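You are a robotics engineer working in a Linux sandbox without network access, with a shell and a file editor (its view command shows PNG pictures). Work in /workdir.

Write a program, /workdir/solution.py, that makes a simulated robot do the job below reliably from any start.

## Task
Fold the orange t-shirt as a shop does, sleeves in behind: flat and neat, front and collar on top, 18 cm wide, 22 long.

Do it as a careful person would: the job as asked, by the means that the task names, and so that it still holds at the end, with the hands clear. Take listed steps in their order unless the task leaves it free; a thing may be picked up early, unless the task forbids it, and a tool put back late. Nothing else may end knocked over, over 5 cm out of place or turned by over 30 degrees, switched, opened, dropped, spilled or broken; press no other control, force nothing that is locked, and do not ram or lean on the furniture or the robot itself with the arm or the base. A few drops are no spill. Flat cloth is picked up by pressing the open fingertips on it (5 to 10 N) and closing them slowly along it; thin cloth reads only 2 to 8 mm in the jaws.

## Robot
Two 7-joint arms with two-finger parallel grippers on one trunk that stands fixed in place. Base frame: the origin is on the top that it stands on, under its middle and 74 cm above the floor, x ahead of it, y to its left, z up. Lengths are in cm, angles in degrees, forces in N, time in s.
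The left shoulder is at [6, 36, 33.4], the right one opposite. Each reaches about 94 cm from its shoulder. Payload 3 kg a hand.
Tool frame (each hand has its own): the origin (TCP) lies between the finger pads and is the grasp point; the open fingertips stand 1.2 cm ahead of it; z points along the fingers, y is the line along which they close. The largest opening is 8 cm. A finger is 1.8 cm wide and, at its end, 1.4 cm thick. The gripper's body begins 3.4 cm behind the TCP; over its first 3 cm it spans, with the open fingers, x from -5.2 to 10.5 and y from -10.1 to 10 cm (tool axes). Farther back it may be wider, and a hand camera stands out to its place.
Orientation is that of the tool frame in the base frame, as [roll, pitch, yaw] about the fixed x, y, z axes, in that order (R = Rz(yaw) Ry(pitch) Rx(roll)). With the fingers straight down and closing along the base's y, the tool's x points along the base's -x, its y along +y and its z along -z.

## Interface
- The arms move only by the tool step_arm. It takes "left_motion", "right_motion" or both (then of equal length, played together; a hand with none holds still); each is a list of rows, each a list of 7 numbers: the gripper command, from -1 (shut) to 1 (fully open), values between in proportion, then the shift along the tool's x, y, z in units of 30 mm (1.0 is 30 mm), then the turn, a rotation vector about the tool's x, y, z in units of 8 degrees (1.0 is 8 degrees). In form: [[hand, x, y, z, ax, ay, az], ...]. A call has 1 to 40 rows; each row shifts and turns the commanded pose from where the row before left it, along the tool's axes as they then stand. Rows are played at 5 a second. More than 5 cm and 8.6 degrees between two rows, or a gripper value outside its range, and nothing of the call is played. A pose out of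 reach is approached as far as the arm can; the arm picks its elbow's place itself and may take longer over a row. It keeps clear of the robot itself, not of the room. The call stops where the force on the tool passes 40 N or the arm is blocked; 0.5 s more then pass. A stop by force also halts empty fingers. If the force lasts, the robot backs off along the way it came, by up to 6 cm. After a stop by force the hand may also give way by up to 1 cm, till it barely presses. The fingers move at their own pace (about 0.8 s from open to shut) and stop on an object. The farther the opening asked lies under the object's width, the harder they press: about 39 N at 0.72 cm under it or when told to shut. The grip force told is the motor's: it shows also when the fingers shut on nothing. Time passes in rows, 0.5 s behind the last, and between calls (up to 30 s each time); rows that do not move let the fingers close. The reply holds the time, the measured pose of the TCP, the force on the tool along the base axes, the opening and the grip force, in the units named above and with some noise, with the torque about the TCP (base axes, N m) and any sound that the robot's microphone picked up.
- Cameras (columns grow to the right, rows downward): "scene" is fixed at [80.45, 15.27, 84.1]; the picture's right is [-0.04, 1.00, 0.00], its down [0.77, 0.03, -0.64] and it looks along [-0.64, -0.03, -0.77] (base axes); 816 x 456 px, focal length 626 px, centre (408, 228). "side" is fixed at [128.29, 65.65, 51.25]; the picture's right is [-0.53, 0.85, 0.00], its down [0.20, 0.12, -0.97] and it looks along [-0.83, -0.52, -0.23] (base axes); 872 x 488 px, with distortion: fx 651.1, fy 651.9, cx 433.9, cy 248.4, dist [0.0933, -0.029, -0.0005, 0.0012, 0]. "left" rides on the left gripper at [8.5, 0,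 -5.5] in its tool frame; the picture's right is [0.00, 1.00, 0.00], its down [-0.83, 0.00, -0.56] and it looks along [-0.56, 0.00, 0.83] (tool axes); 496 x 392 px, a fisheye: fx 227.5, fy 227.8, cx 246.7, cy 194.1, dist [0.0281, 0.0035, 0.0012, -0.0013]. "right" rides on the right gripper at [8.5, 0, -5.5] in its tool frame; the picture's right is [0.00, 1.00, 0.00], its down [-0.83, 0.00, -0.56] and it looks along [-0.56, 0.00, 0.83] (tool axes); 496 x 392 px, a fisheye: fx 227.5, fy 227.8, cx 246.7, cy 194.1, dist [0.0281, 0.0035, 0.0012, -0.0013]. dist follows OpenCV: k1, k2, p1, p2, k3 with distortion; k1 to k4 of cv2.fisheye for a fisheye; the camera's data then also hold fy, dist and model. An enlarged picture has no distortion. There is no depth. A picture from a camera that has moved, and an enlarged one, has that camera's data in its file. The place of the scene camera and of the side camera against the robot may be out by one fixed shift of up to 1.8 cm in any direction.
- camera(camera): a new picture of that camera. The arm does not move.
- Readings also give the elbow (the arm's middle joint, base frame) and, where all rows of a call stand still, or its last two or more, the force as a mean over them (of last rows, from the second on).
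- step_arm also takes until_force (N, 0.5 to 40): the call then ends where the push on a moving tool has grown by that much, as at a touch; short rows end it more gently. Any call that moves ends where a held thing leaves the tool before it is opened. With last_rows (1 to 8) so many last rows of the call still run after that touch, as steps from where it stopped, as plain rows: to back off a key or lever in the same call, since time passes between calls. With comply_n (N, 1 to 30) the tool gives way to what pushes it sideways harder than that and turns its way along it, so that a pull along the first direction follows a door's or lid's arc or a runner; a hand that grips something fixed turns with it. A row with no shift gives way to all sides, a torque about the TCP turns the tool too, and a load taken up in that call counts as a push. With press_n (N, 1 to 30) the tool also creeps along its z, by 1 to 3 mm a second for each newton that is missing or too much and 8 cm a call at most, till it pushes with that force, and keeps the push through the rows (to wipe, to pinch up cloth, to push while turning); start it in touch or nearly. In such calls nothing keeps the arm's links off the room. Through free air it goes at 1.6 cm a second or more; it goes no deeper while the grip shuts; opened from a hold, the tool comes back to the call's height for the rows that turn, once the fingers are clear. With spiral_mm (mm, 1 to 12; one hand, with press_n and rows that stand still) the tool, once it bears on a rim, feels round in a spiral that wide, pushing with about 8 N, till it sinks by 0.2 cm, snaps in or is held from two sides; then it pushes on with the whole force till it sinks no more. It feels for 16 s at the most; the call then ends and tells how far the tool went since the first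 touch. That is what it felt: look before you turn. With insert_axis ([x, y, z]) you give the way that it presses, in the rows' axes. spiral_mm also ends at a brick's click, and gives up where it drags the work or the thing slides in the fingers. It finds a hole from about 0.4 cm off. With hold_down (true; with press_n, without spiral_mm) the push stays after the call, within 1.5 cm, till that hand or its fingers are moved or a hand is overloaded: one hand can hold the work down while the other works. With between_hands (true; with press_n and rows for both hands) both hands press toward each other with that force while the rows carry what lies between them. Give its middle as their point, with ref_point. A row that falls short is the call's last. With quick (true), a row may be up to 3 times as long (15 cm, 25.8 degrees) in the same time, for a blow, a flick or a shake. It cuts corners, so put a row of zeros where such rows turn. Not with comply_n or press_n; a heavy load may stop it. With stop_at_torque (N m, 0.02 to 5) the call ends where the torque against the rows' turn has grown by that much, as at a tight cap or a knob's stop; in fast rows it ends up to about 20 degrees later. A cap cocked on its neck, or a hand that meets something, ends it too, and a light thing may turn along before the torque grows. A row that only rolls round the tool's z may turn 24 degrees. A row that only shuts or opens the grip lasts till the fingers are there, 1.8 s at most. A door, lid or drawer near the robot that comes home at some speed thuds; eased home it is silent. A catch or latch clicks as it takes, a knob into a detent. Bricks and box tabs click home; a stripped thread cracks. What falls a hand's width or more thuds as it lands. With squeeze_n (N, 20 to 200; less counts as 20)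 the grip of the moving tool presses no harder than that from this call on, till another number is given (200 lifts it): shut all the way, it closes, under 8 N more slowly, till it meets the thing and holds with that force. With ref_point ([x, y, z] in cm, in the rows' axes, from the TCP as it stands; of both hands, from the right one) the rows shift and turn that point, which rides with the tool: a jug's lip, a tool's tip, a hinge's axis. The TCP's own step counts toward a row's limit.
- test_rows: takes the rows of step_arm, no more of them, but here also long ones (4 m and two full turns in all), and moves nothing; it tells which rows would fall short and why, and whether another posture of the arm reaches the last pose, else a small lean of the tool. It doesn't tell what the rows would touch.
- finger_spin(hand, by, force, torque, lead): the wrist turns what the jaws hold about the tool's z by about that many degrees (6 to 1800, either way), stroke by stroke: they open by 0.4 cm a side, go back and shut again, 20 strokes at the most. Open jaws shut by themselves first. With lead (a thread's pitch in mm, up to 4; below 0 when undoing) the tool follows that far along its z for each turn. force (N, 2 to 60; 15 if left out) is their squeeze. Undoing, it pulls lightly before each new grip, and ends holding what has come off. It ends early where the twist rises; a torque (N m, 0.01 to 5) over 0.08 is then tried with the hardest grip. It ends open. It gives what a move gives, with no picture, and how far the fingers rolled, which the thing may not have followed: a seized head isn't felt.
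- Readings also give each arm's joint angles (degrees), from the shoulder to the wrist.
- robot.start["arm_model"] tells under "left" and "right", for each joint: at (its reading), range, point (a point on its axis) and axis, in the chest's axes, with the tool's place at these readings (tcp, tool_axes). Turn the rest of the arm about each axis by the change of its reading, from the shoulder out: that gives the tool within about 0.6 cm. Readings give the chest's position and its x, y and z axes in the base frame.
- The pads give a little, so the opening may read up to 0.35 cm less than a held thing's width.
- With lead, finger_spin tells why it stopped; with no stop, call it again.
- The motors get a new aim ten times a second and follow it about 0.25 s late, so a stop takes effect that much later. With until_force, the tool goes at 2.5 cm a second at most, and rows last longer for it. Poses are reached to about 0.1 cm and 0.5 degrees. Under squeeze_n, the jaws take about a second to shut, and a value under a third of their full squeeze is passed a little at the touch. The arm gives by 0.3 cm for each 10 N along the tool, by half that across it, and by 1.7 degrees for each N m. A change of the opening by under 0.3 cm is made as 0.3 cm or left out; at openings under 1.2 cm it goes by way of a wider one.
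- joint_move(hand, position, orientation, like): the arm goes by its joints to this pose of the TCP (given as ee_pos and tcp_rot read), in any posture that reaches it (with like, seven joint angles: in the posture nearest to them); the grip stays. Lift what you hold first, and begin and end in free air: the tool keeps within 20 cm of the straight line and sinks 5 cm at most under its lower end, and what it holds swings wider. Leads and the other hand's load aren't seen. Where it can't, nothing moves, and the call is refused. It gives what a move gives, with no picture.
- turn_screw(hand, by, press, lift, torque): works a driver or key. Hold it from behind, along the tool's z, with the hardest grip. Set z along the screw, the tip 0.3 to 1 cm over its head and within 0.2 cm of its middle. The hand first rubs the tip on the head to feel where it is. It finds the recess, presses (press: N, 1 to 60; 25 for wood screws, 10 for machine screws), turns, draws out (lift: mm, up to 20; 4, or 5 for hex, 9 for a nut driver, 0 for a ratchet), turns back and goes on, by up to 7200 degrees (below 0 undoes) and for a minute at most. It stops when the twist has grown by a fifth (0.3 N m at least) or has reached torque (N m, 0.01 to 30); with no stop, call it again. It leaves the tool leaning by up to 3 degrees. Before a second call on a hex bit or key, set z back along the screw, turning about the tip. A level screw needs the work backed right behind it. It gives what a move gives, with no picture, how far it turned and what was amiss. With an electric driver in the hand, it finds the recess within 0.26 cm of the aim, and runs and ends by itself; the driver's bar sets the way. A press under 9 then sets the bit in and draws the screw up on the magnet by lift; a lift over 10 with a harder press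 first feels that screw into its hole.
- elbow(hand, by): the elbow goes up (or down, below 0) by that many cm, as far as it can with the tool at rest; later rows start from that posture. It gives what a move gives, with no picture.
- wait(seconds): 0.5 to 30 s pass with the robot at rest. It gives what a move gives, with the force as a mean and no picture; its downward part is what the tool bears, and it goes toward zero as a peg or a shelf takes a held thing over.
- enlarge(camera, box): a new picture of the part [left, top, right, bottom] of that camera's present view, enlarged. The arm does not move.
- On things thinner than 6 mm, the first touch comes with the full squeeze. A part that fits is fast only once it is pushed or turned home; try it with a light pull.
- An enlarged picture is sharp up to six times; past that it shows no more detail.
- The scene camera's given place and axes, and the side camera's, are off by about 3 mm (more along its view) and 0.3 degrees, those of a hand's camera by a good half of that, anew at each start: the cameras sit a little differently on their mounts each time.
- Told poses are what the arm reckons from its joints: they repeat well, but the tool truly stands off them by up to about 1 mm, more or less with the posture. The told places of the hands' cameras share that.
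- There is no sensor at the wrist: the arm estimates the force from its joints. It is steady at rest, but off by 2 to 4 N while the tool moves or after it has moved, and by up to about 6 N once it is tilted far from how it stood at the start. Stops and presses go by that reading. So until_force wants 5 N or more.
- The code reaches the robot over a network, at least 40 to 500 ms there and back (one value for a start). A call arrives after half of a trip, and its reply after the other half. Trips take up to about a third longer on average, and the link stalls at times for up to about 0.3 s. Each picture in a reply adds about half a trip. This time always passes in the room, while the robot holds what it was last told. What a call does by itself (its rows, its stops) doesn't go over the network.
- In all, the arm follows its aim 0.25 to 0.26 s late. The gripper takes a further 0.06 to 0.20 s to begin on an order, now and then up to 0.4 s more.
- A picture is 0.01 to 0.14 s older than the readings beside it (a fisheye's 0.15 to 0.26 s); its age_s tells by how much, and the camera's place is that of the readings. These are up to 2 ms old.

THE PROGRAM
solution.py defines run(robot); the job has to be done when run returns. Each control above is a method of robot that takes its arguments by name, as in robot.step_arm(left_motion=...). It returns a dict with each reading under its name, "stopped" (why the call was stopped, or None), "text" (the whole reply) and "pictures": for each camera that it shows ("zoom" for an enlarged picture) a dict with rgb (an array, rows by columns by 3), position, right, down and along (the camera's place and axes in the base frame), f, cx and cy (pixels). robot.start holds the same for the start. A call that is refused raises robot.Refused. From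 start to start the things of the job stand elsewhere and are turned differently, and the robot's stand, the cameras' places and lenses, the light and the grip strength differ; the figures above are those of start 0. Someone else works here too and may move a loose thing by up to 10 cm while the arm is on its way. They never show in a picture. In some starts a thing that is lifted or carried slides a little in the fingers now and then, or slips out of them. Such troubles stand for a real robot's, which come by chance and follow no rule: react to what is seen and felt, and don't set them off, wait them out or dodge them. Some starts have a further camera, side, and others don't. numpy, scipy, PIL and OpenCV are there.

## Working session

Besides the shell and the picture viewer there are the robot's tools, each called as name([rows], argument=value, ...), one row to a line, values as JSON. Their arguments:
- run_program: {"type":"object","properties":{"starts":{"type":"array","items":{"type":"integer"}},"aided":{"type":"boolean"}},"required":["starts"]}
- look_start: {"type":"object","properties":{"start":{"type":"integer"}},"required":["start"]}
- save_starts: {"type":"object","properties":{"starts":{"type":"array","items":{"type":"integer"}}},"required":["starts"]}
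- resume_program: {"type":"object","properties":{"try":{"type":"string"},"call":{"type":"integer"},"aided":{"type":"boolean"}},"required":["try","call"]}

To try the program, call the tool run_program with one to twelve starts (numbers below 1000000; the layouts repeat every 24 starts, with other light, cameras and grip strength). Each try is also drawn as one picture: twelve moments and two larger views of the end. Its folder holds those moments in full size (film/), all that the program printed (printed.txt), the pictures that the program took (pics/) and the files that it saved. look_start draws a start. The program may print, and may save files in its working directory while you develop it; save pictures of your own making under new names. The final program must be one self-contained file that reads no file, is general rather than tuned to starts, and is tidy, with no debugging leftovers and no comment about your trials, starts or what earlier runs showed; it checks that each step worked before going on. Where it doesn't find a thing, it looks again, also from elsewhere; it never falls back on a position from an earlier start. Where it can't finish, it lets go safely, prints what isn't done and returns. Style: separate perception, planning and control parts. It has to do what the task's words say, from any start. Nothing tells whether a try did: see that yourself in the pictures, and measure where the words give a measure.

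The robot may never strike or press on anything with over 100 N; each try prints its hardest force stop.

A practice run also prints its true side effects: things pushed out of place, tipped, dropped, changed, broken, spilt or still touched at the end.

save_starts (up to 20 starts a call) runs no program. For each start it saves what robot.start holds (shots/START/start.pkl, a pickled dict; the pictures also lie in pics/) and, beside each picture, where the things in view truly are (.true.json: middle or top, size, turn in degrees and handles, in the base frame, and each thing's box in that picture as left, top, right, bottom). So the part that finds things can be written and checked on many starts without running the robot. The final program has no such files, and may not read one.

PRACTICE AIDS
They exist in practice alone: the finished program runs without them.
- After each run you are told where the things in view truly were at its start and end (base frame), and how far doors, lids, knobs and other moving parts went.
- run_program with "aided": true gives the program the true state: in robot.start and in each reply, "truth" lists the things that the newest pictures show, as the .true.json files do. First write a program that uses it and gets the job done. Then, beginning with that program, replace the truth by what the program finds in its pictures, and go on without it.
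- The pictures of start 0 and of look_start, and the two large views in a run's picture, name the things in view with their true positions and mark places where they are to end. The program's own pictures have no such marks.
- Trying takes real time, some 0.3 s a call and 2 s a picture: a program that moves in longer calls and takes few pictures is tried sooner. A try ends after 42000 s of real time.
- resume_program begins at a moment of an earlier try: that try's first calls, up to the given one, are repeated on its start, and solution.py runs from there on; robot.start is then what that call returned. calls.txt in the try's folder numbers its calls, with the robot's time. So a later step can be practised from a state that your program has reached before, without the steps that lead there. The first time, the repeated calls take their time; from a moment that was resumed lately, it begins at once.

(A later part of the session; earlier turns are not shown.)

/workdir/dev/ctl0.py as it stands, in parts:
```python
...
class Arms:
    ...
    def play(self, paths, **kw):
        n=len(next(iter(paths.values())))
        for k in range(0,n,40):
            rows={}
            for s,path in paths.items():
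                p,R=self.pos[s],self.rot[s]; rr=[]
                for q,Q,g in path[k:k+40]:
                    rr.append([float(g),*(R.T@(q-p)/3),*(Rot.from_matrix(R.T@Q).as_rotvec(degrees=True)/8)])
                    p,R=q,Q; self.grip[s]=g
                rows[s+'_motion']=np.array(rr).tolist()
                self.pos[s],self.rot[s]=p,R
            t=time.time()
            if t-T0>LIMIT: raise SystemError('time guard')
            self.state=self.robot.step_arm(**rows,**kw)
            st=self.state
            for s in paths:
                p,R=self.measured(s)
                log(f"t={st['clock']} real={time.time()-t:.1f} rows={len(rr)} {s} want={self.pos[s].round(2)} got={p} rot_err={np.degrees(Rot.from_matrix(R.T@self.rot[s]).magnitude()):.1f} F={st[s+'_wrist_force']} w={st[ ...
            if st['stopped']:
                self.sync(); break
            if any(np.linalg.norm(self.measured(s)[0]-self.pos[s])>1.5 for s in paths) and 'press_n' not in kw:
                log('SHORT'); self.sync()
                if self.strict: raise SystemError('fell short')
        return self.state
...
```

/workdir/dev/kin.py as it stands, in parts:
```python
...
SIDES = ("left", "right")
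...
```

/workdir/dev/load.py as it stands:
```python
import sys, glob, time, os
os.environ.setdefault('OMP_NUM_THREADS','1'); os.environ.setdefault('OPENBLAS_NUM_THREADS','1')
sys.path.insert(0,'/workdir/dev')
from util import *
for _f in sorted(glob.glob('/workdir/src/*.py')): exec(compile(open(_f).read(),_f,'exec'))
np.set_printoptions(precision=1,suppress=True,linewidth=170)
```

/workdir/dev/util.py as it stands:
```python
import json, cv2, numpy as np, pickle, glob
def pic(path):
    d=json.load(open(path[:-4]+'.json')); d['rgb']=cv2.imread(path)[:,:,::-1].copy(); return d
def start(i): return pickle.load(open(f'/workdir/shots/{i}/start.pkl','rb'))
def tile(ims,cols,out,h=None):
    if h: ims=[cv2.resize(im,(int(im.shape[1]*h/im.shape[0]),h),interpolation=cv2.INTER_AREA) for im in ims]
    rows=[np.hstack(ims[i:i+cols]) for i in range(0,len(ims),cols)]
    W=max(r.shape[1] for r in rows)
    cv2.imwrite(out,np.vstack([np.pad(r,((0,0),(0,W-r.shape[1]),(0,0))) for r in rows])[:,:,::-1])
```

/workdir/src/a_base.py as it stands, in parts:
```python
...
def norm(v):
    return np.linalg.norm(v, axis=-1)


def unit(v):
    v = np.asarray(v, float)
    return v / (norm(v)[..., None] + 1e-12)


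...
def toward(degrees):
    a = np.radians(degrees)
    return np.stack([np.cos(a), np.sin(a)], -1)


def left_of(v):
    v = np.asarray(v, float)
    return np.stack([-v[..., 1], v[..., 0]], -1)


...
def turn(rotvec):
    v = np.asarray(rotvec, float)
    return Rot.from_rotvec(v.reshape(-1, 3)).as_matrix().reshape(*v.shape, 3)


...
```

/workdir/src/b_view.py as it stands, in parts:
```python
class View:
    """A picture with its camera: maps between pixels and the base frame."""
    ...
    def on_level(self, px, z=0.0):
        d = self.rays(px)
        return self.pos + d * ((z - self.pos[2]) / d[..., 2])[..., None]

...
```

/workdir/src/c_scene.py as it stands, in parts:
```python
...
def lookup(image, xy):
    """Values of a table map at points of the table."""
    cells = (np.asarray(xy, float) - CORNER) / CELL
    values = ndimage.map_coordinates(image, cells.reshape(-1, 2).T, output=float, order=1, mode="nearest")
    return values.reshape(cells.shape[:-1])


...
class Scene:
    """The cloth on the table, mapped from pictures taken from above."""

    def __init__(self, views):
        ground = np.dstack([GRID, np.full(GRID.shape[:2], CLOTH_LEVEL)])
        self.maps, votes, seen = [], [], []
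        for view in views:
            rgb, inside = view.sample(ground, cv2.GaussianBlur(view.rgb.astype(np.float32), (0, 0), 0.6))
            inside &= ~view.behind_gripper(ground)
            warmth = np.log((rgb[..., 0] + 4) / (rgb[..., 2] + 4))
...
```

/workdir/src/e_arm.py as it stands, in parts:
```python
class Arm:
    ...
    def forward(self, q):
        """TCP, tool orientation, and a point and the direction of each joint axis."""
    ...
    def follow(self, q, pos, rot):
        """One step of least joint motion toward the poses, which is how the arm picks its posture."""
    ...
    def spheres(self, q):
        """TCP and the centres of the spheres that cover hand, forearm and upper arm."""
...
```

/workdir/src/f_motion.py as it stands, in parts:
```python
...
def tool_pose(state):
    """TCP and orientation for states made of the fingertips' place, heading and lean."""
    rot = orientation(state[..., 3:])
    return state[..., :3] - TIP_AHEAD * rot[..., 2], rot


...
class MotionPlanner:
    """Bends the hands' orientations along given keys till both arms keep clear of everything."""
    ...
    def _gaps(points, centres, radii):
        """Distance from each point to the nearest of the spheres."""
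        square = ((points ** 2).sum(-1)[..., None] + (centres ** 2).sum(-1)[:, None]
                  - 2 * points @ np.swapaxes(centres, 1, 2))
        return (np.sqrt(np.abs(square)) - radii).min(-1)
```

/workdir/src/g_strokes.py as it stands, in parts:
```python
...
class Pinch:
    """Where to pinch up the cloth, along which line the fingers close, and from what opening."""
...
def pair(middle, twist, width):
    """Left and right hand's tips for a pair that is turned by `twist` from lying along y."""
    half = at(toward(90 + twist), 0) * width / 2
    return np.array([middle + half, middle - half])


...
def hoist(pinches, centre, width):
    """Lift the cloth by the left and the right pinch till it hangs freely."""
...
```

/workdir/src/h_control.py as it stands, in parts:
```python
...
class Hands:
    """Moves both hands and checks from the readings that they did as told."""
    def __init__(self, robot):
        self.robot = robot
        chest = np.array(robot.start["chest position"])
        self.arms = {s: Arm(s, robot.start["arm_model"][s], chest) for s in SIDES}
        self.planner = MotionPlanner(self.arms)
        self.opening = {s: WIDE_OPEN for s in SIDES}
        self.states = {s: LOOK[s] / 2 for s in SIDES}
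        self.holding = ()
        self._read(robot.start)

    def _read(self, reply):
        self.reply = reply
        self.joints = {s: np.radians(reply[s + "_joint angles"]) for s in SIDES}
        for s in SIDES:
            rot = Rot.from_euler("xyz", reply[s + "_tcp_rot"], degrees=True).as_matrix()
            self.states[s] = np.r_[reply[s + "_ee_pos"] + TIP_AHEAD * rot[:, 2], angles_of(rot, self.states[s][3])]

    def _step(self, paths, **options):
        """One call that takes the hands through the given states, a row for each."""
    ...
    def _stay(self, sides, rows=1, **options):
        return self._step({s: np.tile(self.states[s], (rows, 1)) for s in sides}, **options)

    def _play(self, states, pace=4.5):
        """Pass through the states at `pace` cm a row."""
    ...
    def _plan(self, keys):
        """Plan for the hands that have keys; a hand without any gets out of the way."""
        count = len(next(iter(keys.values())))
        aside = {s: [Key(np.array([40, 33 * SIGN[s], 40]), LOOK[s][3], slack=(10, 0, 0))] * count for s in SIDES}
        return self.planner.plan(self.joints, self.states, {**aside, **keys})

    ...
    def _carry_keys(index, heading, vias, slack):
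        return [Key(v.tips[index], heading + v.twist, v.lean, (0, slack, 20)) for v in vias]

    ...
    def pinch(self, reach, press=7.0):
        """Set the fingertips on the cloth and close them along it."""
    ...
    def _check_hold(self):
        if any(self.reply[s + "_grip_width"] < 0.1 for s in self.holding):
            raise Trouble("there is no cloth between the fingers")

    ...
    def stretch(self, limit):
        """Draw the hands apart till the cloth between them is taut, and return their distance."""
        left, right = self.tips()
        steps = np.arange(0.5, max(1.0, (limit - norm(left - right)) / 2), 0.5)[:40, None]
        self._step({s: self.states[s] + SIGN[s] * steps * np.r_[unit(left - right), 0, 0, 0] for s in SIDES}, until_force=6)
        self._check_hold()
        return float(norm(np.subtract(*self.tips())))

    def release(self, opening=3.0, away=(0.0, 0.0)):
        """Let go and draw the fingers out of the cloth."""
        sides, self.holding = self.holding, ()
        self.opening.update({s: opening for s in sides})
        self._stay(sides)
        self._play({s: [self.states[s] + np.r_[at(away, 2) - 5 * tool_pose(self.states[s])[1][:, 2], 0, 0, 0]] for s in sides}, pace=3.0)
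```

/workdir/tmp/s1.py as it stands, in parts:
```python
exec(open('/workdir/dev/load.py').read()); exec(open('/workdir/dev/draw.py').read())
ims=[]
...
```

```bash
cd /workdir; cat > dev/logged.py <<'E'


import time, json, traceback
T0 = time.time()
np.set_printoptions(precision=1, suppress=True, linewidth=200)
def log(*a):
    with open('log.txt', 'a') as f: print(*a, file=f)
class Guard(BaseException): pass
class Logged:
    def __init__(self, robot, limit):
        self.r, self.start, self.Refused, self.limit, self.n = robot, robot.start, robot.Refused, limit, 0
        self.truth = None
    def __getattr__(self, name):
        def call(**kw):
            t = time.time()
            if t - T0 > self.limit: raise Guard()
            out = getattr(self.r, name)(**kw); self.n += 1
            self.truth = ([x for x in out.get('truth', []) if 'shirt' in x['name']] + [self.truth])[0]
            opts = {k: (len(v) if k.endswith('motion') else v) for k, v in kw.items() if k not in ('like', 'position', 'orientation')}
            log(f"  #{self.n} {name} {opts} t={out.get('clock')} real={time.time()-t:.0f} T={time.time()-T0:.0f} stop={out.get('stopped')}")
            for s in ('left', 'right'):
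                if s + '_motion' in kw or kw.get('hand') == s:
                    log(f"      {s[0]} p={out[s+'_ee_pos']} F={out[s+'_wrist_force']} w={out[s+'_grip_width']} q={np.round(out[s+'_joint angles']).astype(int).tolist()}")
            if 'press_n' in kw and self.n < 25: log('      text', out['text'][:400].replace('\n', ' | '))
            if name == 'camera' and kw['camera'] == 'right': log('TRUTH', self.n, json.dumps(self.truth))
            return out
        return call
LAYOUT_X = [52.58,52.87,54.61,50.75,49.51,59.2,53.34,55.14,50.96,55.7,58.53,43.11,53.6,56.77,48.34,46.42,47.0,54.75,47.51,53.88,47.93,51.52,36.03,48.7]
LAYOUT_R = [53.56,43.28,49.44,68.23,66.09,68.26,48.2,44.55,55.2,56.25,48.04,48.31,52.6,55.38,59.44,54.04,51.48,58.08,61.04,56.4,57.45,64.87,48.0,50.73]
def layout(robot):
    return int(np.argmin(np.abs(np.array(LAYOUT_X) - robot.start['left_ee_pos'][0]) + np.abs(np.array(LAYOUT_R) - robot.start['right_ee_pos'][0])))
E
cat > dev/x1.py <<'E'

# tip, lay closing, station, side two-hand, hem closing, shift, cross hands
VAR = {0: ('neck', 'v', 'in', 2, 'u', 'press', 2), 3: ('sleeve', 'v', 'out', 2, 'v', 'pinch', 1), 4: ('neck', 'u', 'out', 1, 'u', 'press', 2),
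       5: ('sleeve', 'u', 'in', 2, 'v', 'pinch', 2), 6: ('neck', 'd', 'in', 1, 'v', 'pinch', 1), 10: ('sleeve', 'd', 'out', 2, 'u', 'press', 2),
       12: ('sleeve', 'v', 'in', 1, 'u', 'press', 1), 13: ('neck', 'v', 'out', 2, 'd', 'pinch', 2),
       1: ('sleeve', 'v', 'in', 2, 'u', 'none', 2), 2: ('neck', 'u', 'in', 2, 'v', 'none', 1), 11: ('sleeve', 'd', 'in', 1, 'd', 'none', 2), 17: ('neck', 'v', 'in', 2, 'd', 'none', 1)}
def march(sc, p, d, edge=99):
    pts = p + np.arange(0, 30, 0.25)[:, None] * d
    out = (lookup(sc.depth, pts) < 0) | (pts[:, 0] > edge)
    return pts[np.argmax(out)]
class X:
    def __init__(self, robot, limit):
        self.R = Logged(robot, limit); self.h = Hands(self.R); self.lay = layout(robot)
        self.v = dict(zip('tip close station side hem shift cross'.split(), VAR.get(self.lay, VAR[0])))
        self.edge = 62 if self.lay in (1, 2, 7, 9, 11, 15, 17, 22) else 42.5
        log('VARIANT', self.lay, self.v)
    def look(self, zoom=True):
        views = self.h.look()
        if zoom:
            self.R.enlarge(camera='left', box=[106, 0, 386, 280])
        self.sc = Scene(views); t = self.R.truth
        self.h1, self.h2, self.A, self.B = np.array(t['own_corners'])[:, :2]; self.N = np.array(t['neck'][:2])
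        log('LOOK area', self.sc.area)
        return self.sc
    def reach(self, pinches, carry):
        t = time.time(); r = self.h.reach(pinches, carry)
        log('reach', [p.point for p in pinches], r and (r.sides, round(r.motion.cost), round(r.motion.breach, 2), [r.motion.states[s][1, 3:] for s in r.sides]), round(time.time() - t, 1))
        return r
    def trail(self):
        sc = self.sc; tips = sc.tips()
        if self.v['tip'] == 'sleeve': tips.sort(key=lambda t: min(norm(t[0] - self.B), norm(t[0] - self.A) + 3))
        for p, o in tips:
            pin = Pinch(p - 2.3 * o, left_of(o), 5.0, 25)
            if pin.point[0] > self.edge - 2: continue
            rs = [r for w in (1, -1) for r in [self.reach([pin], lambda ps: trail(pin, sc.centre, w))] if r]
            if rs: break
        r = min(rs, key=lambda r: r.motion.cost); log('STEP trail')
        self.h.pinch(r); self.h.carry(r.vias); self.h.release(5)
    def hang(self, pins, width, lays, want=None):
        def carry(ps):
            if want and not want(ps): return None
            up = hoist(ps, self.sc.centre, width - 3)
            return up + [Via(v.tips, v.twist + up[-1].twist, v.lean) for v in lays(ps, max(width, norm(ps[0].point - ps[1].point)))[0]]
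        r = self.reach(pins, carry)
        if not r: return False
        self.h.pinch(r); self.h.carry(r.vias[:3]); w = self.h.stretch(width + 6 if width else 54) - 0.6
        log('WIDTH', w)
        for c in ('left', 'right', 'scene'): self.R.camera(camera=c)
        for vias in lays(r.pinches, w):
            m = self.h._plan({s: self.h._carry_keys(i, self.h.states[s][3], vias, 25) for i, s in enumerate(SIDES)})
            log('lay option', round(m.cost), round(m.breach, 2), vias[-1].tips.ravel(), [m.states[s][-1, 3:] for s in SIDES])
            if m.safe: break
        self.h.carry(vias[:1]); self.h.carry(vias[1:], 3.2)
        self.h.release(3.0, 3 * unit((vias[-1].tips - vias[-2].tips)[0, :2]))
        return True
    def spread(self, pts=None):
        tips = self.sc.tips()
        if pts is None: pairs = sorted(itertools.combinations(tips, 2), key=lambda ab: -norm(ab[0][0] - ab[1][0]))[:4]
        else: pairs = [[min(tips, key=lambda t: norm(t[0] - p)) for p in pts]]
        def lays(ps, w):
            return [lay(np.array([44., 0]), np.array([1., 0]), 0, w, 31, t) for t in (32, 28, 24)]
        log('STEP spread')
        return any(self.hang([Pinch(p - 2.2 * o, left_of(o), 5.0, 25) for p, o in ab], 0, lays) for ab in pairs if max(ab[0][0][0], ab[1][0][0]) < self.edge + 0.5)
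    def corner_pinches(self, pts, out):
        mid = np.mean(pts, 0); pins = []
        for p in pts:
            side = unit(p - mid)
            pins.append(Pinch(p, {'v': out, 'u': side, 'd': unit(out + side)}[self.v['close']], 4.0))
        return pins
    def frame(self):
        across = unit(self.A - self.B); up = -left_of(across); mid = (self.A + self.B) / 2
        down = (self.N - mid) @ up > 0
        up = up if down else -up
        o = (self.h1 + self.h2) / 2
        if norm(self.h1 - self.h2) > 23 and norm(self.N - o) > 29:
            up = unit(self.N - o)
            return o, up, (self.h2 - self.h1) @ left_of(up) > 0, 'all'
        top = norm(self.A - self.B) > 42 and (self.N - mid) @ up > 4 and lookup(self.sc.depth, self.N) < 2.0
        return self.N - 35 * up, up, down, 'top' if top else None
    def by_shoulders(self):
        o, up, down, _ = self.frame(); ac = left_of(up)
        pts = [march(self.sc, o + 24 * up + u * ac, up) - 2.0 * up for u in (12, -12)]
        # the underside faces the robot when the left hand has the shoulder that lies to the right of `up`
        easy = lambda ps: ((ps[0].point - ps[1].point) @ ac < 0) == down
        s = 1 if self.edge < 50 else -1
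        def lays(ps, w):
            if self.v['station'] == 'out' and easy(ps):
                return [lay(np.array([x, 22. * s]), toward(s * 97), -83 * s, w, 35, 43) for x in (23.5, 24.5, 26)]
            return [lay(np.array([34., y * s]), toward(s * 90), (-90 if easy(ps) else 90) * s, w, 35, 42) for y in ((22, 18) if easy(ps) else (15, 12, 9))]
        log('STEP shoulders', o, up, down)
        pins = self.corner_pinches(pts, up)
        return max(p[0] for p in pts) < self.edge and (self.hang(pins, 24, lays, easy) or self.hang(pins, 24, lays))
    def by_hem(self):
        tips = self.sc.tips(); pts = []
        for h in (self.h1, self.h2):
            p, o = min(tips, key=lambda t: norm(t[0] - h))
            if norm(p - h) > 3.5: return False
            pts.append(h - 2.8 * o)
        out = left_of(unit(pts[0] - pts[1]))
        out = out * np.sign(out @ (pts[0] - self.sc.centre))
        log('STEP hem')
        for s in (1, -1):
            if self.hang(self.corner_pinches(pts, out), 25, lambda ps, w: [lay(np.array([28., y * s]), toward(s * 90), -90 * s, w, 37, 45) for y in (27, 24, 21)]): return True
    def stroke(self, pins, vias_of, pace=2.6, away=2.0):
        r = self.reach(pins, lambda ps: [Via(v.tips[[[id(q) for q in pins].index(id(p)) for p in ps]], v.twist, v.lean) for v in vias_of])
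        if not r: return False
        self.h.pinch(r); self.h.carry(r.vias, pace)
        self.h.release(2.5, away * unit((r.vias[-1].tips - r.vias[-2].tips).mean(0)[:2]))
        return True
    def side(self, o, up, out, pull):
        P = lambda u, v: o + u * out + v * up
        ax = unit(0.78 * out - 0.63 * up)
        cuff = march(self.sc, P(13, 29), ax, self.edge + 1.0) - 2.5 * ax
        hem = max((self.h1, self.h2), key=lambda h: h @ out) + 2.0 * up - 1.3 * out
        pins = [Pinch(cuff, ax if cuff[0] < self.edge - 2.5 else up, 4.0, 25), Pinch(hem, {'u': out, 'v': up, 'd': unit(out + up)}[self.v['hem']], 3.0)]
        log('STEP side', o, up, out, pull)
        def vias(pts, pull):
            pts = np.array(pts); rad = (pts - o) @ out - 8.5; st = pts + pull * out
            return ([Via(np.column_stack([st, np.full(len(st), 1.2)]))] if pull > 0.5 else []) + arc(st, st - 2 * rad[:, None] * out, 0.8 * rad)
        if (self.v['side'] == 2 or pull > 3) and self.stroke(pins, vias([cuff, hem], pull)): return pull
        for p in pins:
            if p is pins[1]:
                self.look(); p.point = min((self.h1, self.h2), key=lambda h: norm(h - hem)) + 2.0 * up - 1.3 * out
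                if (p.point - o) @ out < 8: break
            self.stroke([p], vias([p.point], 1.0))
        return 0
    def fold(self):
        o, up, _, _ = self.frame(); out = left_of(up) * np.sign(left_of(up)[0]); n0 = self.N - o
        def relook():
            self.look(); return self.N - n0
        P = lambda u, v: o + u * out + v * up
        if P(0, 20)[0] < 28:
            self.side(o, up, out, 33 - P(0, 20)[0]); o = relook()
            self.side(o, up, -out, 1.0); o = relook()
        else:
            self.side(o, up, -out, 1.0); o = relook()
            d = P(0, 20)[0] - 23.5
            if self.v['shift'] == 'pinch':
                log('STEP shift pinch'); pts = np.array([P(-6.5, 9), P(-6.5, 25)])
                self.stroke([Pinch(p, up, 3.5, 45) for p in pts], [Via(np.column_stack([pts - k * d * out, [1.3, 1.3]])) for k in (0.1, 1)], away=0) or \
                    self.stroke([Pinch(P(-6.5, 19), out, 3.5, 45)], [Via(at(P(-6.5, 19) - k * d * out, 1.3)[None]) for k in (0.1, 1)], away=0)
                o = relook()
            if self.v['shift'] == 'press':
                log('STEP shift press'); pins = [Pinch(P(0, 7), up, 6, 45), Pinch(P(4, 32), up, 3, 45)]
                r = self.reach(pins, lambda ps: [Via(np.array([at(p.point - d * out - 3 * up, 0.5) for p in ps]))])
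                if r:
                    h = self.h; h.opening.update({s: p.opening for s, p in zip(r.sides, r.pinches)})
                    h._play({s: r.motion.states[s][:2] for s in SIDES}); h._play({s: r.motion.states[s][2:3] for s in SIDES}, 1.8)
                    h._stay(SIDES, 5, press_n=6)
                    ends = {s: np.r_[r.motion.states[s][-1, :2], h.states[s][2], r.motion.states[s][-1, 3:]] for s in SIDES}
                    h._step({s: np.linspace(h.states[s], ends[s], 9)[1:] for s in SIDES}, press_n=6)
                    h._play({s: [h.states[s] + [0, 0, 7, 0, 0, 0]] for s in SIDES})
                o = relook()
            self.side(o, up, out, max(1.0, 33 - P(0, 20)[0])); o = relook()
        log('STEP cross')
        tops = np.array([march(self.sc, P(u, 24), up) for u in ((6, -6) if self.v['cross'] == 2 else (0,))]) - 2.4 * up
        L = ((self.sc.outline - o) @ up).max(); crease = L - 22.7; log('L', L)
        rad = (tops - o) @ up - crease
        self.stroke([Pinch(p, up, 4.5) for p in tops], arc(tops, tops - 2 * rad[:, None] * up, 0.7 * rad, end_z=2.0))
        self.look(); self.R.enlarge(camera='right', box=[106, 0, 386, 280])
    def run(self):
        fails = 0
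        for step in range(9):
            try:
                sc = self.look(step > 0); o, up, down, flat = self.frame(); log('FRAME', o, up, down, flat)
                span = np.ptp(sc.outline @ toward(np.arange(0, 180, 10)).T, axis=0).max()
                if flat == 'all' and down and sc.area > 850 and abs(up[1]) > 0.9 and (getattr(self, 'sh', 0) or norm(self.A - self.B) > 45): return self.fold()
                if span < 33: self.trail(); continue
                if flat and sc.area > 650 and self.by_shoulders(): self.sh = 1; continue
                if sc.area > 600 and norm(self.h1 - self.h2) > 14 and self.by_hem(): continue
                if sc.area > 600 and norm(self.A - self.B) > 14 and lookup(sc.depth, [self.A, self.B]).max() < 2 and self.spread([self.A, self.B]): continue
                self.spread() or self.trail()
            except Trouble as e:
                log('TROUBLE', e); fails += 1
                if fails > 2: return
                h = self.h
                if h.holding and h.tips()[:, 2].max() > 12:
                    try: h.carry([Via(h.tips() * [0, 1, 0] + [32, 0, 7])] if len(h.holding) == 1 else [Via(pair(np.array([33, 0, 7.]), 0, 24))])
                    except Trouble as e: log('TROUBLE2', e)
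                if h.holding: h.release(5)
def run(robot):
    try: X(robot, 3000).run()
    except Guard: log('GUARD')
    except Exception: log(traceback.format_exc())
E
cat > dev/mock.py <<'E'
exec(open('/workdir/dev/load.py').read())
HALF=[(14.5,0),(14.5,22),(18,19),(24.5,27),(14,35.5),(5,38),(3,36.5)]
TPL=np.array(HALF+[(-u,v) for u,v in HALF[::-1]],float)
def flat(o,ang,down=True):
    up=toward(ang); ac=left_of(up)*(1 if down else -1); P=lambda p:np.array(o)+np.array(p)[...,:1]*ac+np.array(p)[...,1:]*up
    return P(TPL),P([(-14.5,0),(14.5,0),(24.5,27),(-24.5,27),(0,36.)])
def heap(c):
    a=np.arange(0,360,30); return c+toward(a)*np.array([9,12,8,9,9,8,11,8,9,13,8,9])[:,None], c+np.array([[2,6],[-7,3],[-9,0],[9,5],[-2,-10.]])
def strip():
    return np.array([[31,-23],[38,-12],[36,10],[31,25],[27,10],[22,-12.]]),np.array([[33,0],[31,-22],[28,-18],[31,24],[30,3.]])
class Mock:
    class Refused(Exception): pass
    def __init__(s,i,script):
        s.start=start(i); s.script=script; s.k=0; s.t=0
        s.arms={k:Arm(k,s.start['arm_model'][k],np.array(s.start['chest position'])) for k in SIDES}
        s.q={k:np.radians([s.start[k+'_joint angles']]) for k in SIDES}; s.w={k:8 for k in SIDES}; s.held=0
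    def pose(s,k):
        p,R,_,_=s.arms[k].forward(s.q[k]); return p[0],R[0]
    def reply(s):
        o={'clock':round(s.t,1),'stopped':None,'text':f'held {s.held:.0f}'}
        for k in SIDES:
            p,R=s.pose(k); o[k+'_ee_pos']=p.round(2).tolist(); o[k+'_tcp_rot']=Rot.from_matrix(R).as_euler('xyz',degrees=True).tolist()
            o[k+'_joint angles']=np.degrees(s.q[k][0]).tolist(); o[k+'_grip_width']=max(s.w[k],0.35); o[k+'_wrist_force']=[0,0,7]
        t=np.c_[s.script[min(s.k,len(s.script)-1)][1],np.zeros(5)].tolist()
        o['truth']=[{'name':'shirt','own_corners':t[:4],'neck':t[4]}]
        return o
    def step_arm(s,until_force=None,press_n=None,**m):
        rel=False
        for k in SIDES:
            rows=m.get(k+'_motion')
            if not rows: continue
            assert len(rows)<=40
            if until_force: rows=rows[:3]
            p,R=s.pose(k)
            for r in np.array(rows):
                if norm(r[1:4])*3>5 or norm(r[4:])*8>8.6: raise s.Refused(f'long row {r}')
                p=p+R@r[1:4]*3; R=R@turn(np.radians(r[4:]*8))
                if press_n: p=p+R[:,2]*(p[2]-1.5)
                for _ in range(3): s.q[k]=s.arms[k].follow(s.q[k],p[None],R[None])
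                w=(r[0]+1)*4; rel|=s.w[k]==0 and w>0; s.w[k]=w
            n=len(rows)
        s.t+=n*.2+.7; s.k+=rel; s.held+=(n*.2+.7)*(min(s.w.values())==0)
        return s.reply()
    def joint_move(s,hand,position,orientation,like):
        s.q[hand]=np.radians([like]); return s.reply()
    def camera(s,camera):
        if camera not in SIDES: return {}
        p,R=s.pose(camera); d=dict(s.start['pictures'][camera])
        d.update(position=p+R@[8.5,0,-5.5],right=R@[0,1,0],down=R@unit([-.83,0,-.56]),along=R@unit([-.56,0,.83]))
        v=View(d); g=np.stack(np.meshgrid(np.arange(496),np.arange(392)),-1); xy=np.clip(v.on_level(g,0.5)[...,:2],-500,500)
        m=np.zeros(GRID.shape[:2],np.uint8); cv2.fillPoly(m,[((s.script[min(s.k,len(s.script)-1)][0]-CORNER)/CELL)[:,::-1].astype(np.int32)],1)
        d['rgb']=np.where(lookup(m,xy)[...,None]>.5,[190,110,45],[150,125,85]).astype(np.uint8)
        return {'pictures':{camera:d},'truth':s.reply()['truth']}
    def enlarge(s,**k): return {}
E
cat > tmp/m1.py <<'E'
exec(open('/workdir/dev/mock.py').read()); exec(open('/workdir/dev/logged.py').read()); exec(compile(open('/workdir/dev/x1.py').read(),'x1','exec'))
os.chdir('/workdir/tmp'); open('log.txt','w')
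i=int(sys.argv[1]); st=flat((28,-12),97) if VAR[i][2]=='out' else flat((34,-12),90)
run(Mock(i,[heap(np.array([19,0.])),strip(),flat((28,29),-90,False),st,st,flat((24,-13),90) if VAR[i][2]=='in' else flat((33,-12),90),flat((33,-12),90)]))
E
for i in 0 3; do python3 tmp/m1.py $i; grep -v "^  \|^TRUTH" tmp/log.txt | cut -c1-220; grep "#" tmp/log.txt | grep step_arm | tail -1; done
```

```text
VARIANT 0 {'tip': 'neck', 'close': 'v', 'station': 'in', 'side': 2, 'hem': 'u', 'shift': 'press', 'cross': 2}
LOOK area 268.125
FRAME [ 7.6 23.7] [ 0.3 -1. ] False None
reach [array([ 18.7, -10.2])] (('right',), 1, np.float64(0.06), [array([93.7, -0.9, 13.5])]) 0.8
reach [array([ 18.7, -10.2])] (('left',), 0, np.float64(0.02), [array([-85.3,  -0.1,   0.8])]) 1.1
STEP trail
LOOK area 440.25
FRAME [-4.9  5.5] [ 1.  -0.1] False None
STEP spread
reach [array([31. , 21.8]), array([ 31. , -20.6])] None 0.9
reach [array([ 31. , -20.6]), array([31.3, 17.6])] None 1.5
reach [array([31. , 21.8]), array([ 24.2, -11.3])] (('left', 'right'), 6, np.float64(0.1), [array([-78.3,   3.1, -14.8]), array([13.1, 12.2,  2.8])]) 1.9
WIDTH 36.209108888066076
lay option 7 0.1 [ 44.   18.1   2.   44.  -18.1   2. ] [array([-67.5,  20.7,  -0.5]), array([24.8, 20.5,  0.7])]
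LOOK area 1257.875
FRAME [28. 29.] [ 0. -1.] False all
STEP shoulders [28. 29.] [ 0. -1.] False
reach [array([40. , -5.2]), array([16. , -5.2])] None 1.6
reach [array([40. , -5.2]), array([16. , -5.2])] (('left', 'right'), 12, np.float64(0.22), [array([10.2,  4.6,  0.8]), array([-0. ,  6.8, -0. ])]) 3.4
TROUBLE no safe way for the arms
LOOK area 1256.375
FRAME [ 34. -12.] [0. 1.] True all
STEP side [ 34. -12.] [0. 1.] [-1.  0.] 1.0
reach [array([15. , 12.1]), array([ 20.8, -10. ])] (('left', 'right'), 8, np.float64(0.12), [array([-27.9,  19.8, -10.5]), array([90.8, -0.1,  9.9])]) 1.1
LOOK area 1255.9375
STEP shift press
reach [array([34., -5.]), array([38., 20.])] (('left', 'right'), 1, np.float64(0.11), [array([-180.7,    5.8,   -0.1]), array([180.8,   3.7,   0.1])]) 0.6
LOOK area 1256.125
STEP side [ 34. -12.] [0. 1.] [ 1. -0.] 1.0
reach [array([45.1, 18.6]), array([ 47.2, -10. ])] (('left', 'right'), 8, np.float64(0.04), [array([-181.7,    6.5,   -0.2]), array([89.1,  0.1,  5.2])]) 0.9
TROUBLE no safe way for the arms
TROUBLE no safe way for the arms
  #71 step_arm {'left_motion': 3, 'right_motion': 3} t=100.2 real=0 T=16 stop=None
VARIANT 3 {'tip': 'sleeve', 'close': 'v', 'station': 'out', 'side': 2, 'hem': 'v', 'shift': 'pinch', 'cross': 1}
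LOOK area 268.375
FRAME [ 7.6 23.7] [ 0.3 -1. ] False None
reach [array([27.2,  4.6])] (('right',), 0, np.float64(0.12), [array([37.6,  0. ,  0. ])]) 0.8
reach [array([27.2,  4.6])] (('left',), 0, np.float64(0.0), [array([-140.5,   -6.1,   -5. ])]) 1.6
STEP trail
LOOK area 440.375
FRAME [-4.9  5.5] [ 1.  -0.1] False None
STEP spread
reach [array([31. , 21.8]), array([ 31. , -20.6])] None 2.4
reach [array([ 31. , -20.6]), array([31.3, 17.6])] (('left', 'right'), 31, np.float64(0.84), [array([39.7, 12.9, 10.7]), array([-51.6,  10.3, -13. ])]) 2.9
WIDTH 40.54670018725113
lay option 6 0.13 [ 44.   20.3   2.   44.  -20.3   2. ] [array([39.6, 20.7, -1.2]), array([-51.6,  20.6,   1. ])]
LOOK area 1257.875
FRAME [28. 29.] [ 0. -1.] False all
STEP shoulders [28. 29.] [ 0. -1.] False
reach [array([40. , -5.2]), array([16. , -5.2])] None 0.8
reach [array([40. , -5.2]), array([16. , -5.2])] (('left', 'right'), 14, np.float64(0.56), [array([10.4,  4.9,  0.9]), array([-0.8,  6.9, -0.1])]) 4.2
TROUBLE no safe way for the arms
LOOK area 1256.6875
FRAME [ 28. -12.] [-0.1  1. ] True all
STEP side [ 28. -12.] [-0.1  1. ] [1.  0.1] 7.437386868102877
reach [array([41.4, 15.9]), array([40.9, -8.4])] (('left', 'right'), 9, np.float64(0.31), [array([-170.7,    3. ,    0.5]), array([186.4,   1.8,   0.2])]) 1.9
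LOOK area 1256.8125
STEP side [ 28. -12.] [-0.1  1. ] [-1.  -0.1] 1.0
reach [array([6. , 9.5]), array([ 14.7, -11.6])] None 0.5
reach [array([6. , 9.5])] None 0.4
LOOK area 1256.8125
reach [array([ 14.7, -11.6])] (('left',), 0, np.float64(0.0), [array([-173.,   -0.,   -0.])]) 1.1
LOOK area 1256.75
STEP cross
L 38.49863916165342
reach [array([33.2, 22.4])] (('right',), 0, np.float64(0.03), [array([7.1, 0.7, 0.1])]) 1.0
LOOK area 1256.75
  #77 step_arm {'left_motion': 14, 'right_motion': 14} t=113.5 real=0 T=20 stop=None
```

```bash
cd /workdir; cat > dev/why.py <<'E'
def why(mp,joints,states,m):
    out=[]; balls={}
    path=np.array([np.vstack([states[s],m.states[s]]) for s in SIDES])
    dense=np.concatenate([np.linspace(path[:,i],path[:,i+1],9)[1:] for i in range(path.shape[1]-1)])
    for j,s in enumerate(SIDES):
        arm=mp.arms[s]; q=joints[s][None]; Q=[]; P,R=tool_pose(dense[:,j])
        for p,r in zip(P,R): q=arm.follow(arm.follow(q,p[None],r[None]),p[None],r[None]); Q.append(q[0])
        Q=np.array(Q); tcp,c=arm.spheres(Q); balls[s]=c
        for name,b in dict(fixed=1-(mp._gaps(c[:,:-2],mp.FIXED[None,:,:3],mp.FIXED[:,3])-Arm.RADII[:-2])/2,wall=1-(np.minimum(c[...,0]-mp.WALLS[0],mp.WALLS[1]-c[...,0])-Arm.RADII)/2,table=1-(c[...,2]-Arm.RADII+.5)/2,ik=norm(tcp-P)[:,None]-.3,joint=1-np.minimum(Q-mp.EASY[:,0],mp.EASY[:,1]-Q)/mp.JOINT_MARGIN).items():
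            t,k=np.unravel_index(b.argmax(),b.shape)
            if b.max()>.8: out.append(f'{s[0]}.{name}[{k}]={b.max():.1f}@{(t+1)/8-1:.1f}')
    b=1-(mp._gaps(balls['left'],balls['right'],Arm.RADII)-Arm.RADII)/2; t,k=np.unravel_index(b.argmax(),b.shape)
    if b.max()>.8: out.append(f'arms[{k}]={b.max():.1f}@{(t+1)/8-1:.1f}')
    return ' '.join(out)
_plan=MotionPlanner.plan
def plan_dbg(self,joints,states,keys,**k):
    m=_plan(self,joints,states,keys,**k)
    if not m.safe: log('   unsafe',len(keys['left']),round(m.breach,1),[int(keys[s][min(1,len(keys[s])-1)].heading) for s in SIDES],why(self,joints,states,m))
    return m
MotionPlanner.plan=plan_dbg
E
sed -i "s#^os.chdir#exec(open('/workdir/dev/why.py').read()); os.chdir#" tmp/m1.py; python3 tmp/m1.py 0; grep -v "^  #\|^     \|^TRUTH" tmp/log.txt | cut -c1-200
```

```text
VARIANT 0 {'tip': 'neck', 'close': 'v', 'station': 'in', 'side': 2, 'hem': 'u', 'shift': 'press', 'cross': 2}
LOOK area 268.125
FRAME [ 7.6 23.7] [ 0.3 -1. ] False None
   unsafe 3 8.7 [96, 90] l.fixed[17]=3.1@1.9 l.joint[2]=8.5@2.0
   unsafe 3 6.1 [-90, -83] r.joint[2]=9.1@2.0
   unsafe 6 1.4 [-83, 90] 
reach [array([ 18.7, -10.2])] (('right',), 1, np.float64(0.06), [array([93.7, -0.9, 13.5])]) 1.2
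   unsafe 3 8.7 [96, 90] l.fixed[17]=3.1@1.9 l.joint[2]=8.5@2.0
   unsafe 3 6.1 [-90, -83] r.joint[2]=9.1@2.0
reach [array([ 18.7, -10.2])] (('left',), 0, np.float64(0.02), [array([-85.3,  -0.1,   0.8])]) 1.5
STEP trail
LOOK area 440.25
FRAME [-4.9  5.5] [ 1.  -0.1] False None
STEP spread
   unsafe 3 2.3 [-84, -84] r.joint[5]=2.3@2.0
   unsafe 3 2.3 [95, 95] l.ik[0]=1.3@1.0 l.joint[5]=2.3@2.0
   unsafe 3 2.3 [95, -84] l.ik[0]=1.3@1.0 l.joint[5]=2.3@2.0
   unsafe 10 8.1 [-84, 95] l.wall[18]=1.1@6.0 l.joint[1]=0.9@6.0 r.wall[18]=2.2@6.0 r.joint[5]=1.0@2.0
reach [array([31. , 21.8]), array([ 31. , -20.6])] None 1.5
   unsafe 3 2.3 [-131, -84] r.joint[5]=2.3@2.0
   unsafe 3 2.3 [48, -84] r.joint[5]=2.3@2.0
   unsafe 10 7.9 [48, 95] l.wall[18]=3.5@6.0 l.joint[5]=1.9@2.0 r.wall[18]=1.7@6.1 r.joint[5]=1.1@2.0
   unsafe 10 7.8 [-131, 95] l.joint[5]=1.9@2.0 r.wall[18]=1.4@6.1 r.joint[5]=1.0@2.0
reach [array([ 31. , -20.6]), array([31.3, 17.6])] None 2.3
   unsafe 3 2.3 [95, 11] l.ik[0]=1.3@1.0 l.joint[5]=2.3@2.0
   unsafe 3 2.3 [95, 191] l.ik[0]=1.3@1.0 l.joint[5]=2.3@2.0
   unsafe 10 21.4 [-84, 191] l.wall[18]=2.4@6.0 l.joint[1]=1.0@6.0
reach [array([31. , 21.8]), array([ 24.2, -11.3])] (('left', 'right'), 6, np.float64(0.1), [array([-78.3,   3.1, -14.8]), array([13.1, 12.2,  2.8])]) 2.0
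WIDTH 36.209108888066076
lay option 7 0.1 [ 44.   18.1   2.   44.  -18.1   2. ] [array([-67.5,  20.7,  -0.5]), array([24.8, 20.5,  0.7])]
LOOK area 1257.875
FRAME [28. 29.] [ 0. -1.] False all
STEP shoulders [28. 29.] [ 0. -1.] False
   unsafe 10 1.6 [-180, 180] l.joint[6]=1.6@8.9
reach [array([40. , -5.2]), array([16. , -5.2])] None 1.7
   unsafe 10 1.6 [-180, 180] l.joint[6]=1.6@8.9
reach [array([40. , -5.2]), array([16. , -5.2])] (('left', 'right'), 12, np.float64(0.22), [array([10.2,  4.6,  0.8]), array([-0. ,  6.8, -0. ])]) 4.0
   unsafe 3 1.6 [-16, -27] r.joint[6]=1.6@2.0
TROUBLE no safe way for the arms
LOOK area 1256.375
FRAME [ 34. -12.] [0. 1.] True all
STEP side [ 34. -12.] [0. 1.] [-1.  0.] 1.0
   unsafe 3 2.6 [-51, -90] r.joint[5]=2.5@2.0
   unsafe 3 7.4 [-231, -90] r.joint[2]=10.5@2.0 arms[7]=1.2@1.0
   unsafe 10 1.6 [-231, 89] l.joint[6]=1.6@6.8
reach [array([15. , 12.1]), array([ 20.8, -10. ])] (('left', 'right'), 8, np.float64(0.12), [array([-27.9,  19.8, -10.5]), array([90.8, -0.1,  9.9])]) 1.3
LOOK area 1255.9375
STEP shift press
reach [array([34., -5.]), array([38., 20.])] (('left', 'right'), 1, np.float64(0.11), [array([-180.7,    5.8,   -0.1]), array([180.8,   3.7,   0.1])]) 0.7
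LOOK area 1256.125
STEP side [ 34. -12.] [0. 1.] [ 1. -0.] 1.0
   unsafe 3 1.6 [-180, -90] r.joint[6]=1.6@1.0
   unsafe 3 1.6 [0, -90] r.joint[6]=1.6@1.0
reach [array([45.1, 18.6]), array([ 47.2, -10. ])] (('left', 'right'), 8, np.float64(0.04), [array([-181.7,    6.5,   -0.2]), array([89.1,  0.1,  5.2])]) 1.0
   unsafe 2 9.8 [-90, 90] l.ik[0]=3.4@0.1 l.joint[2]=5.1@-0.4
TROUBLE no safe way for the arms
   unsafe 2 9.8 [-90, 90] l.ik[0]=3.4@0.1 l.joint[2]=5.1@-0.4
TROUBLE no safe way for the arms
```

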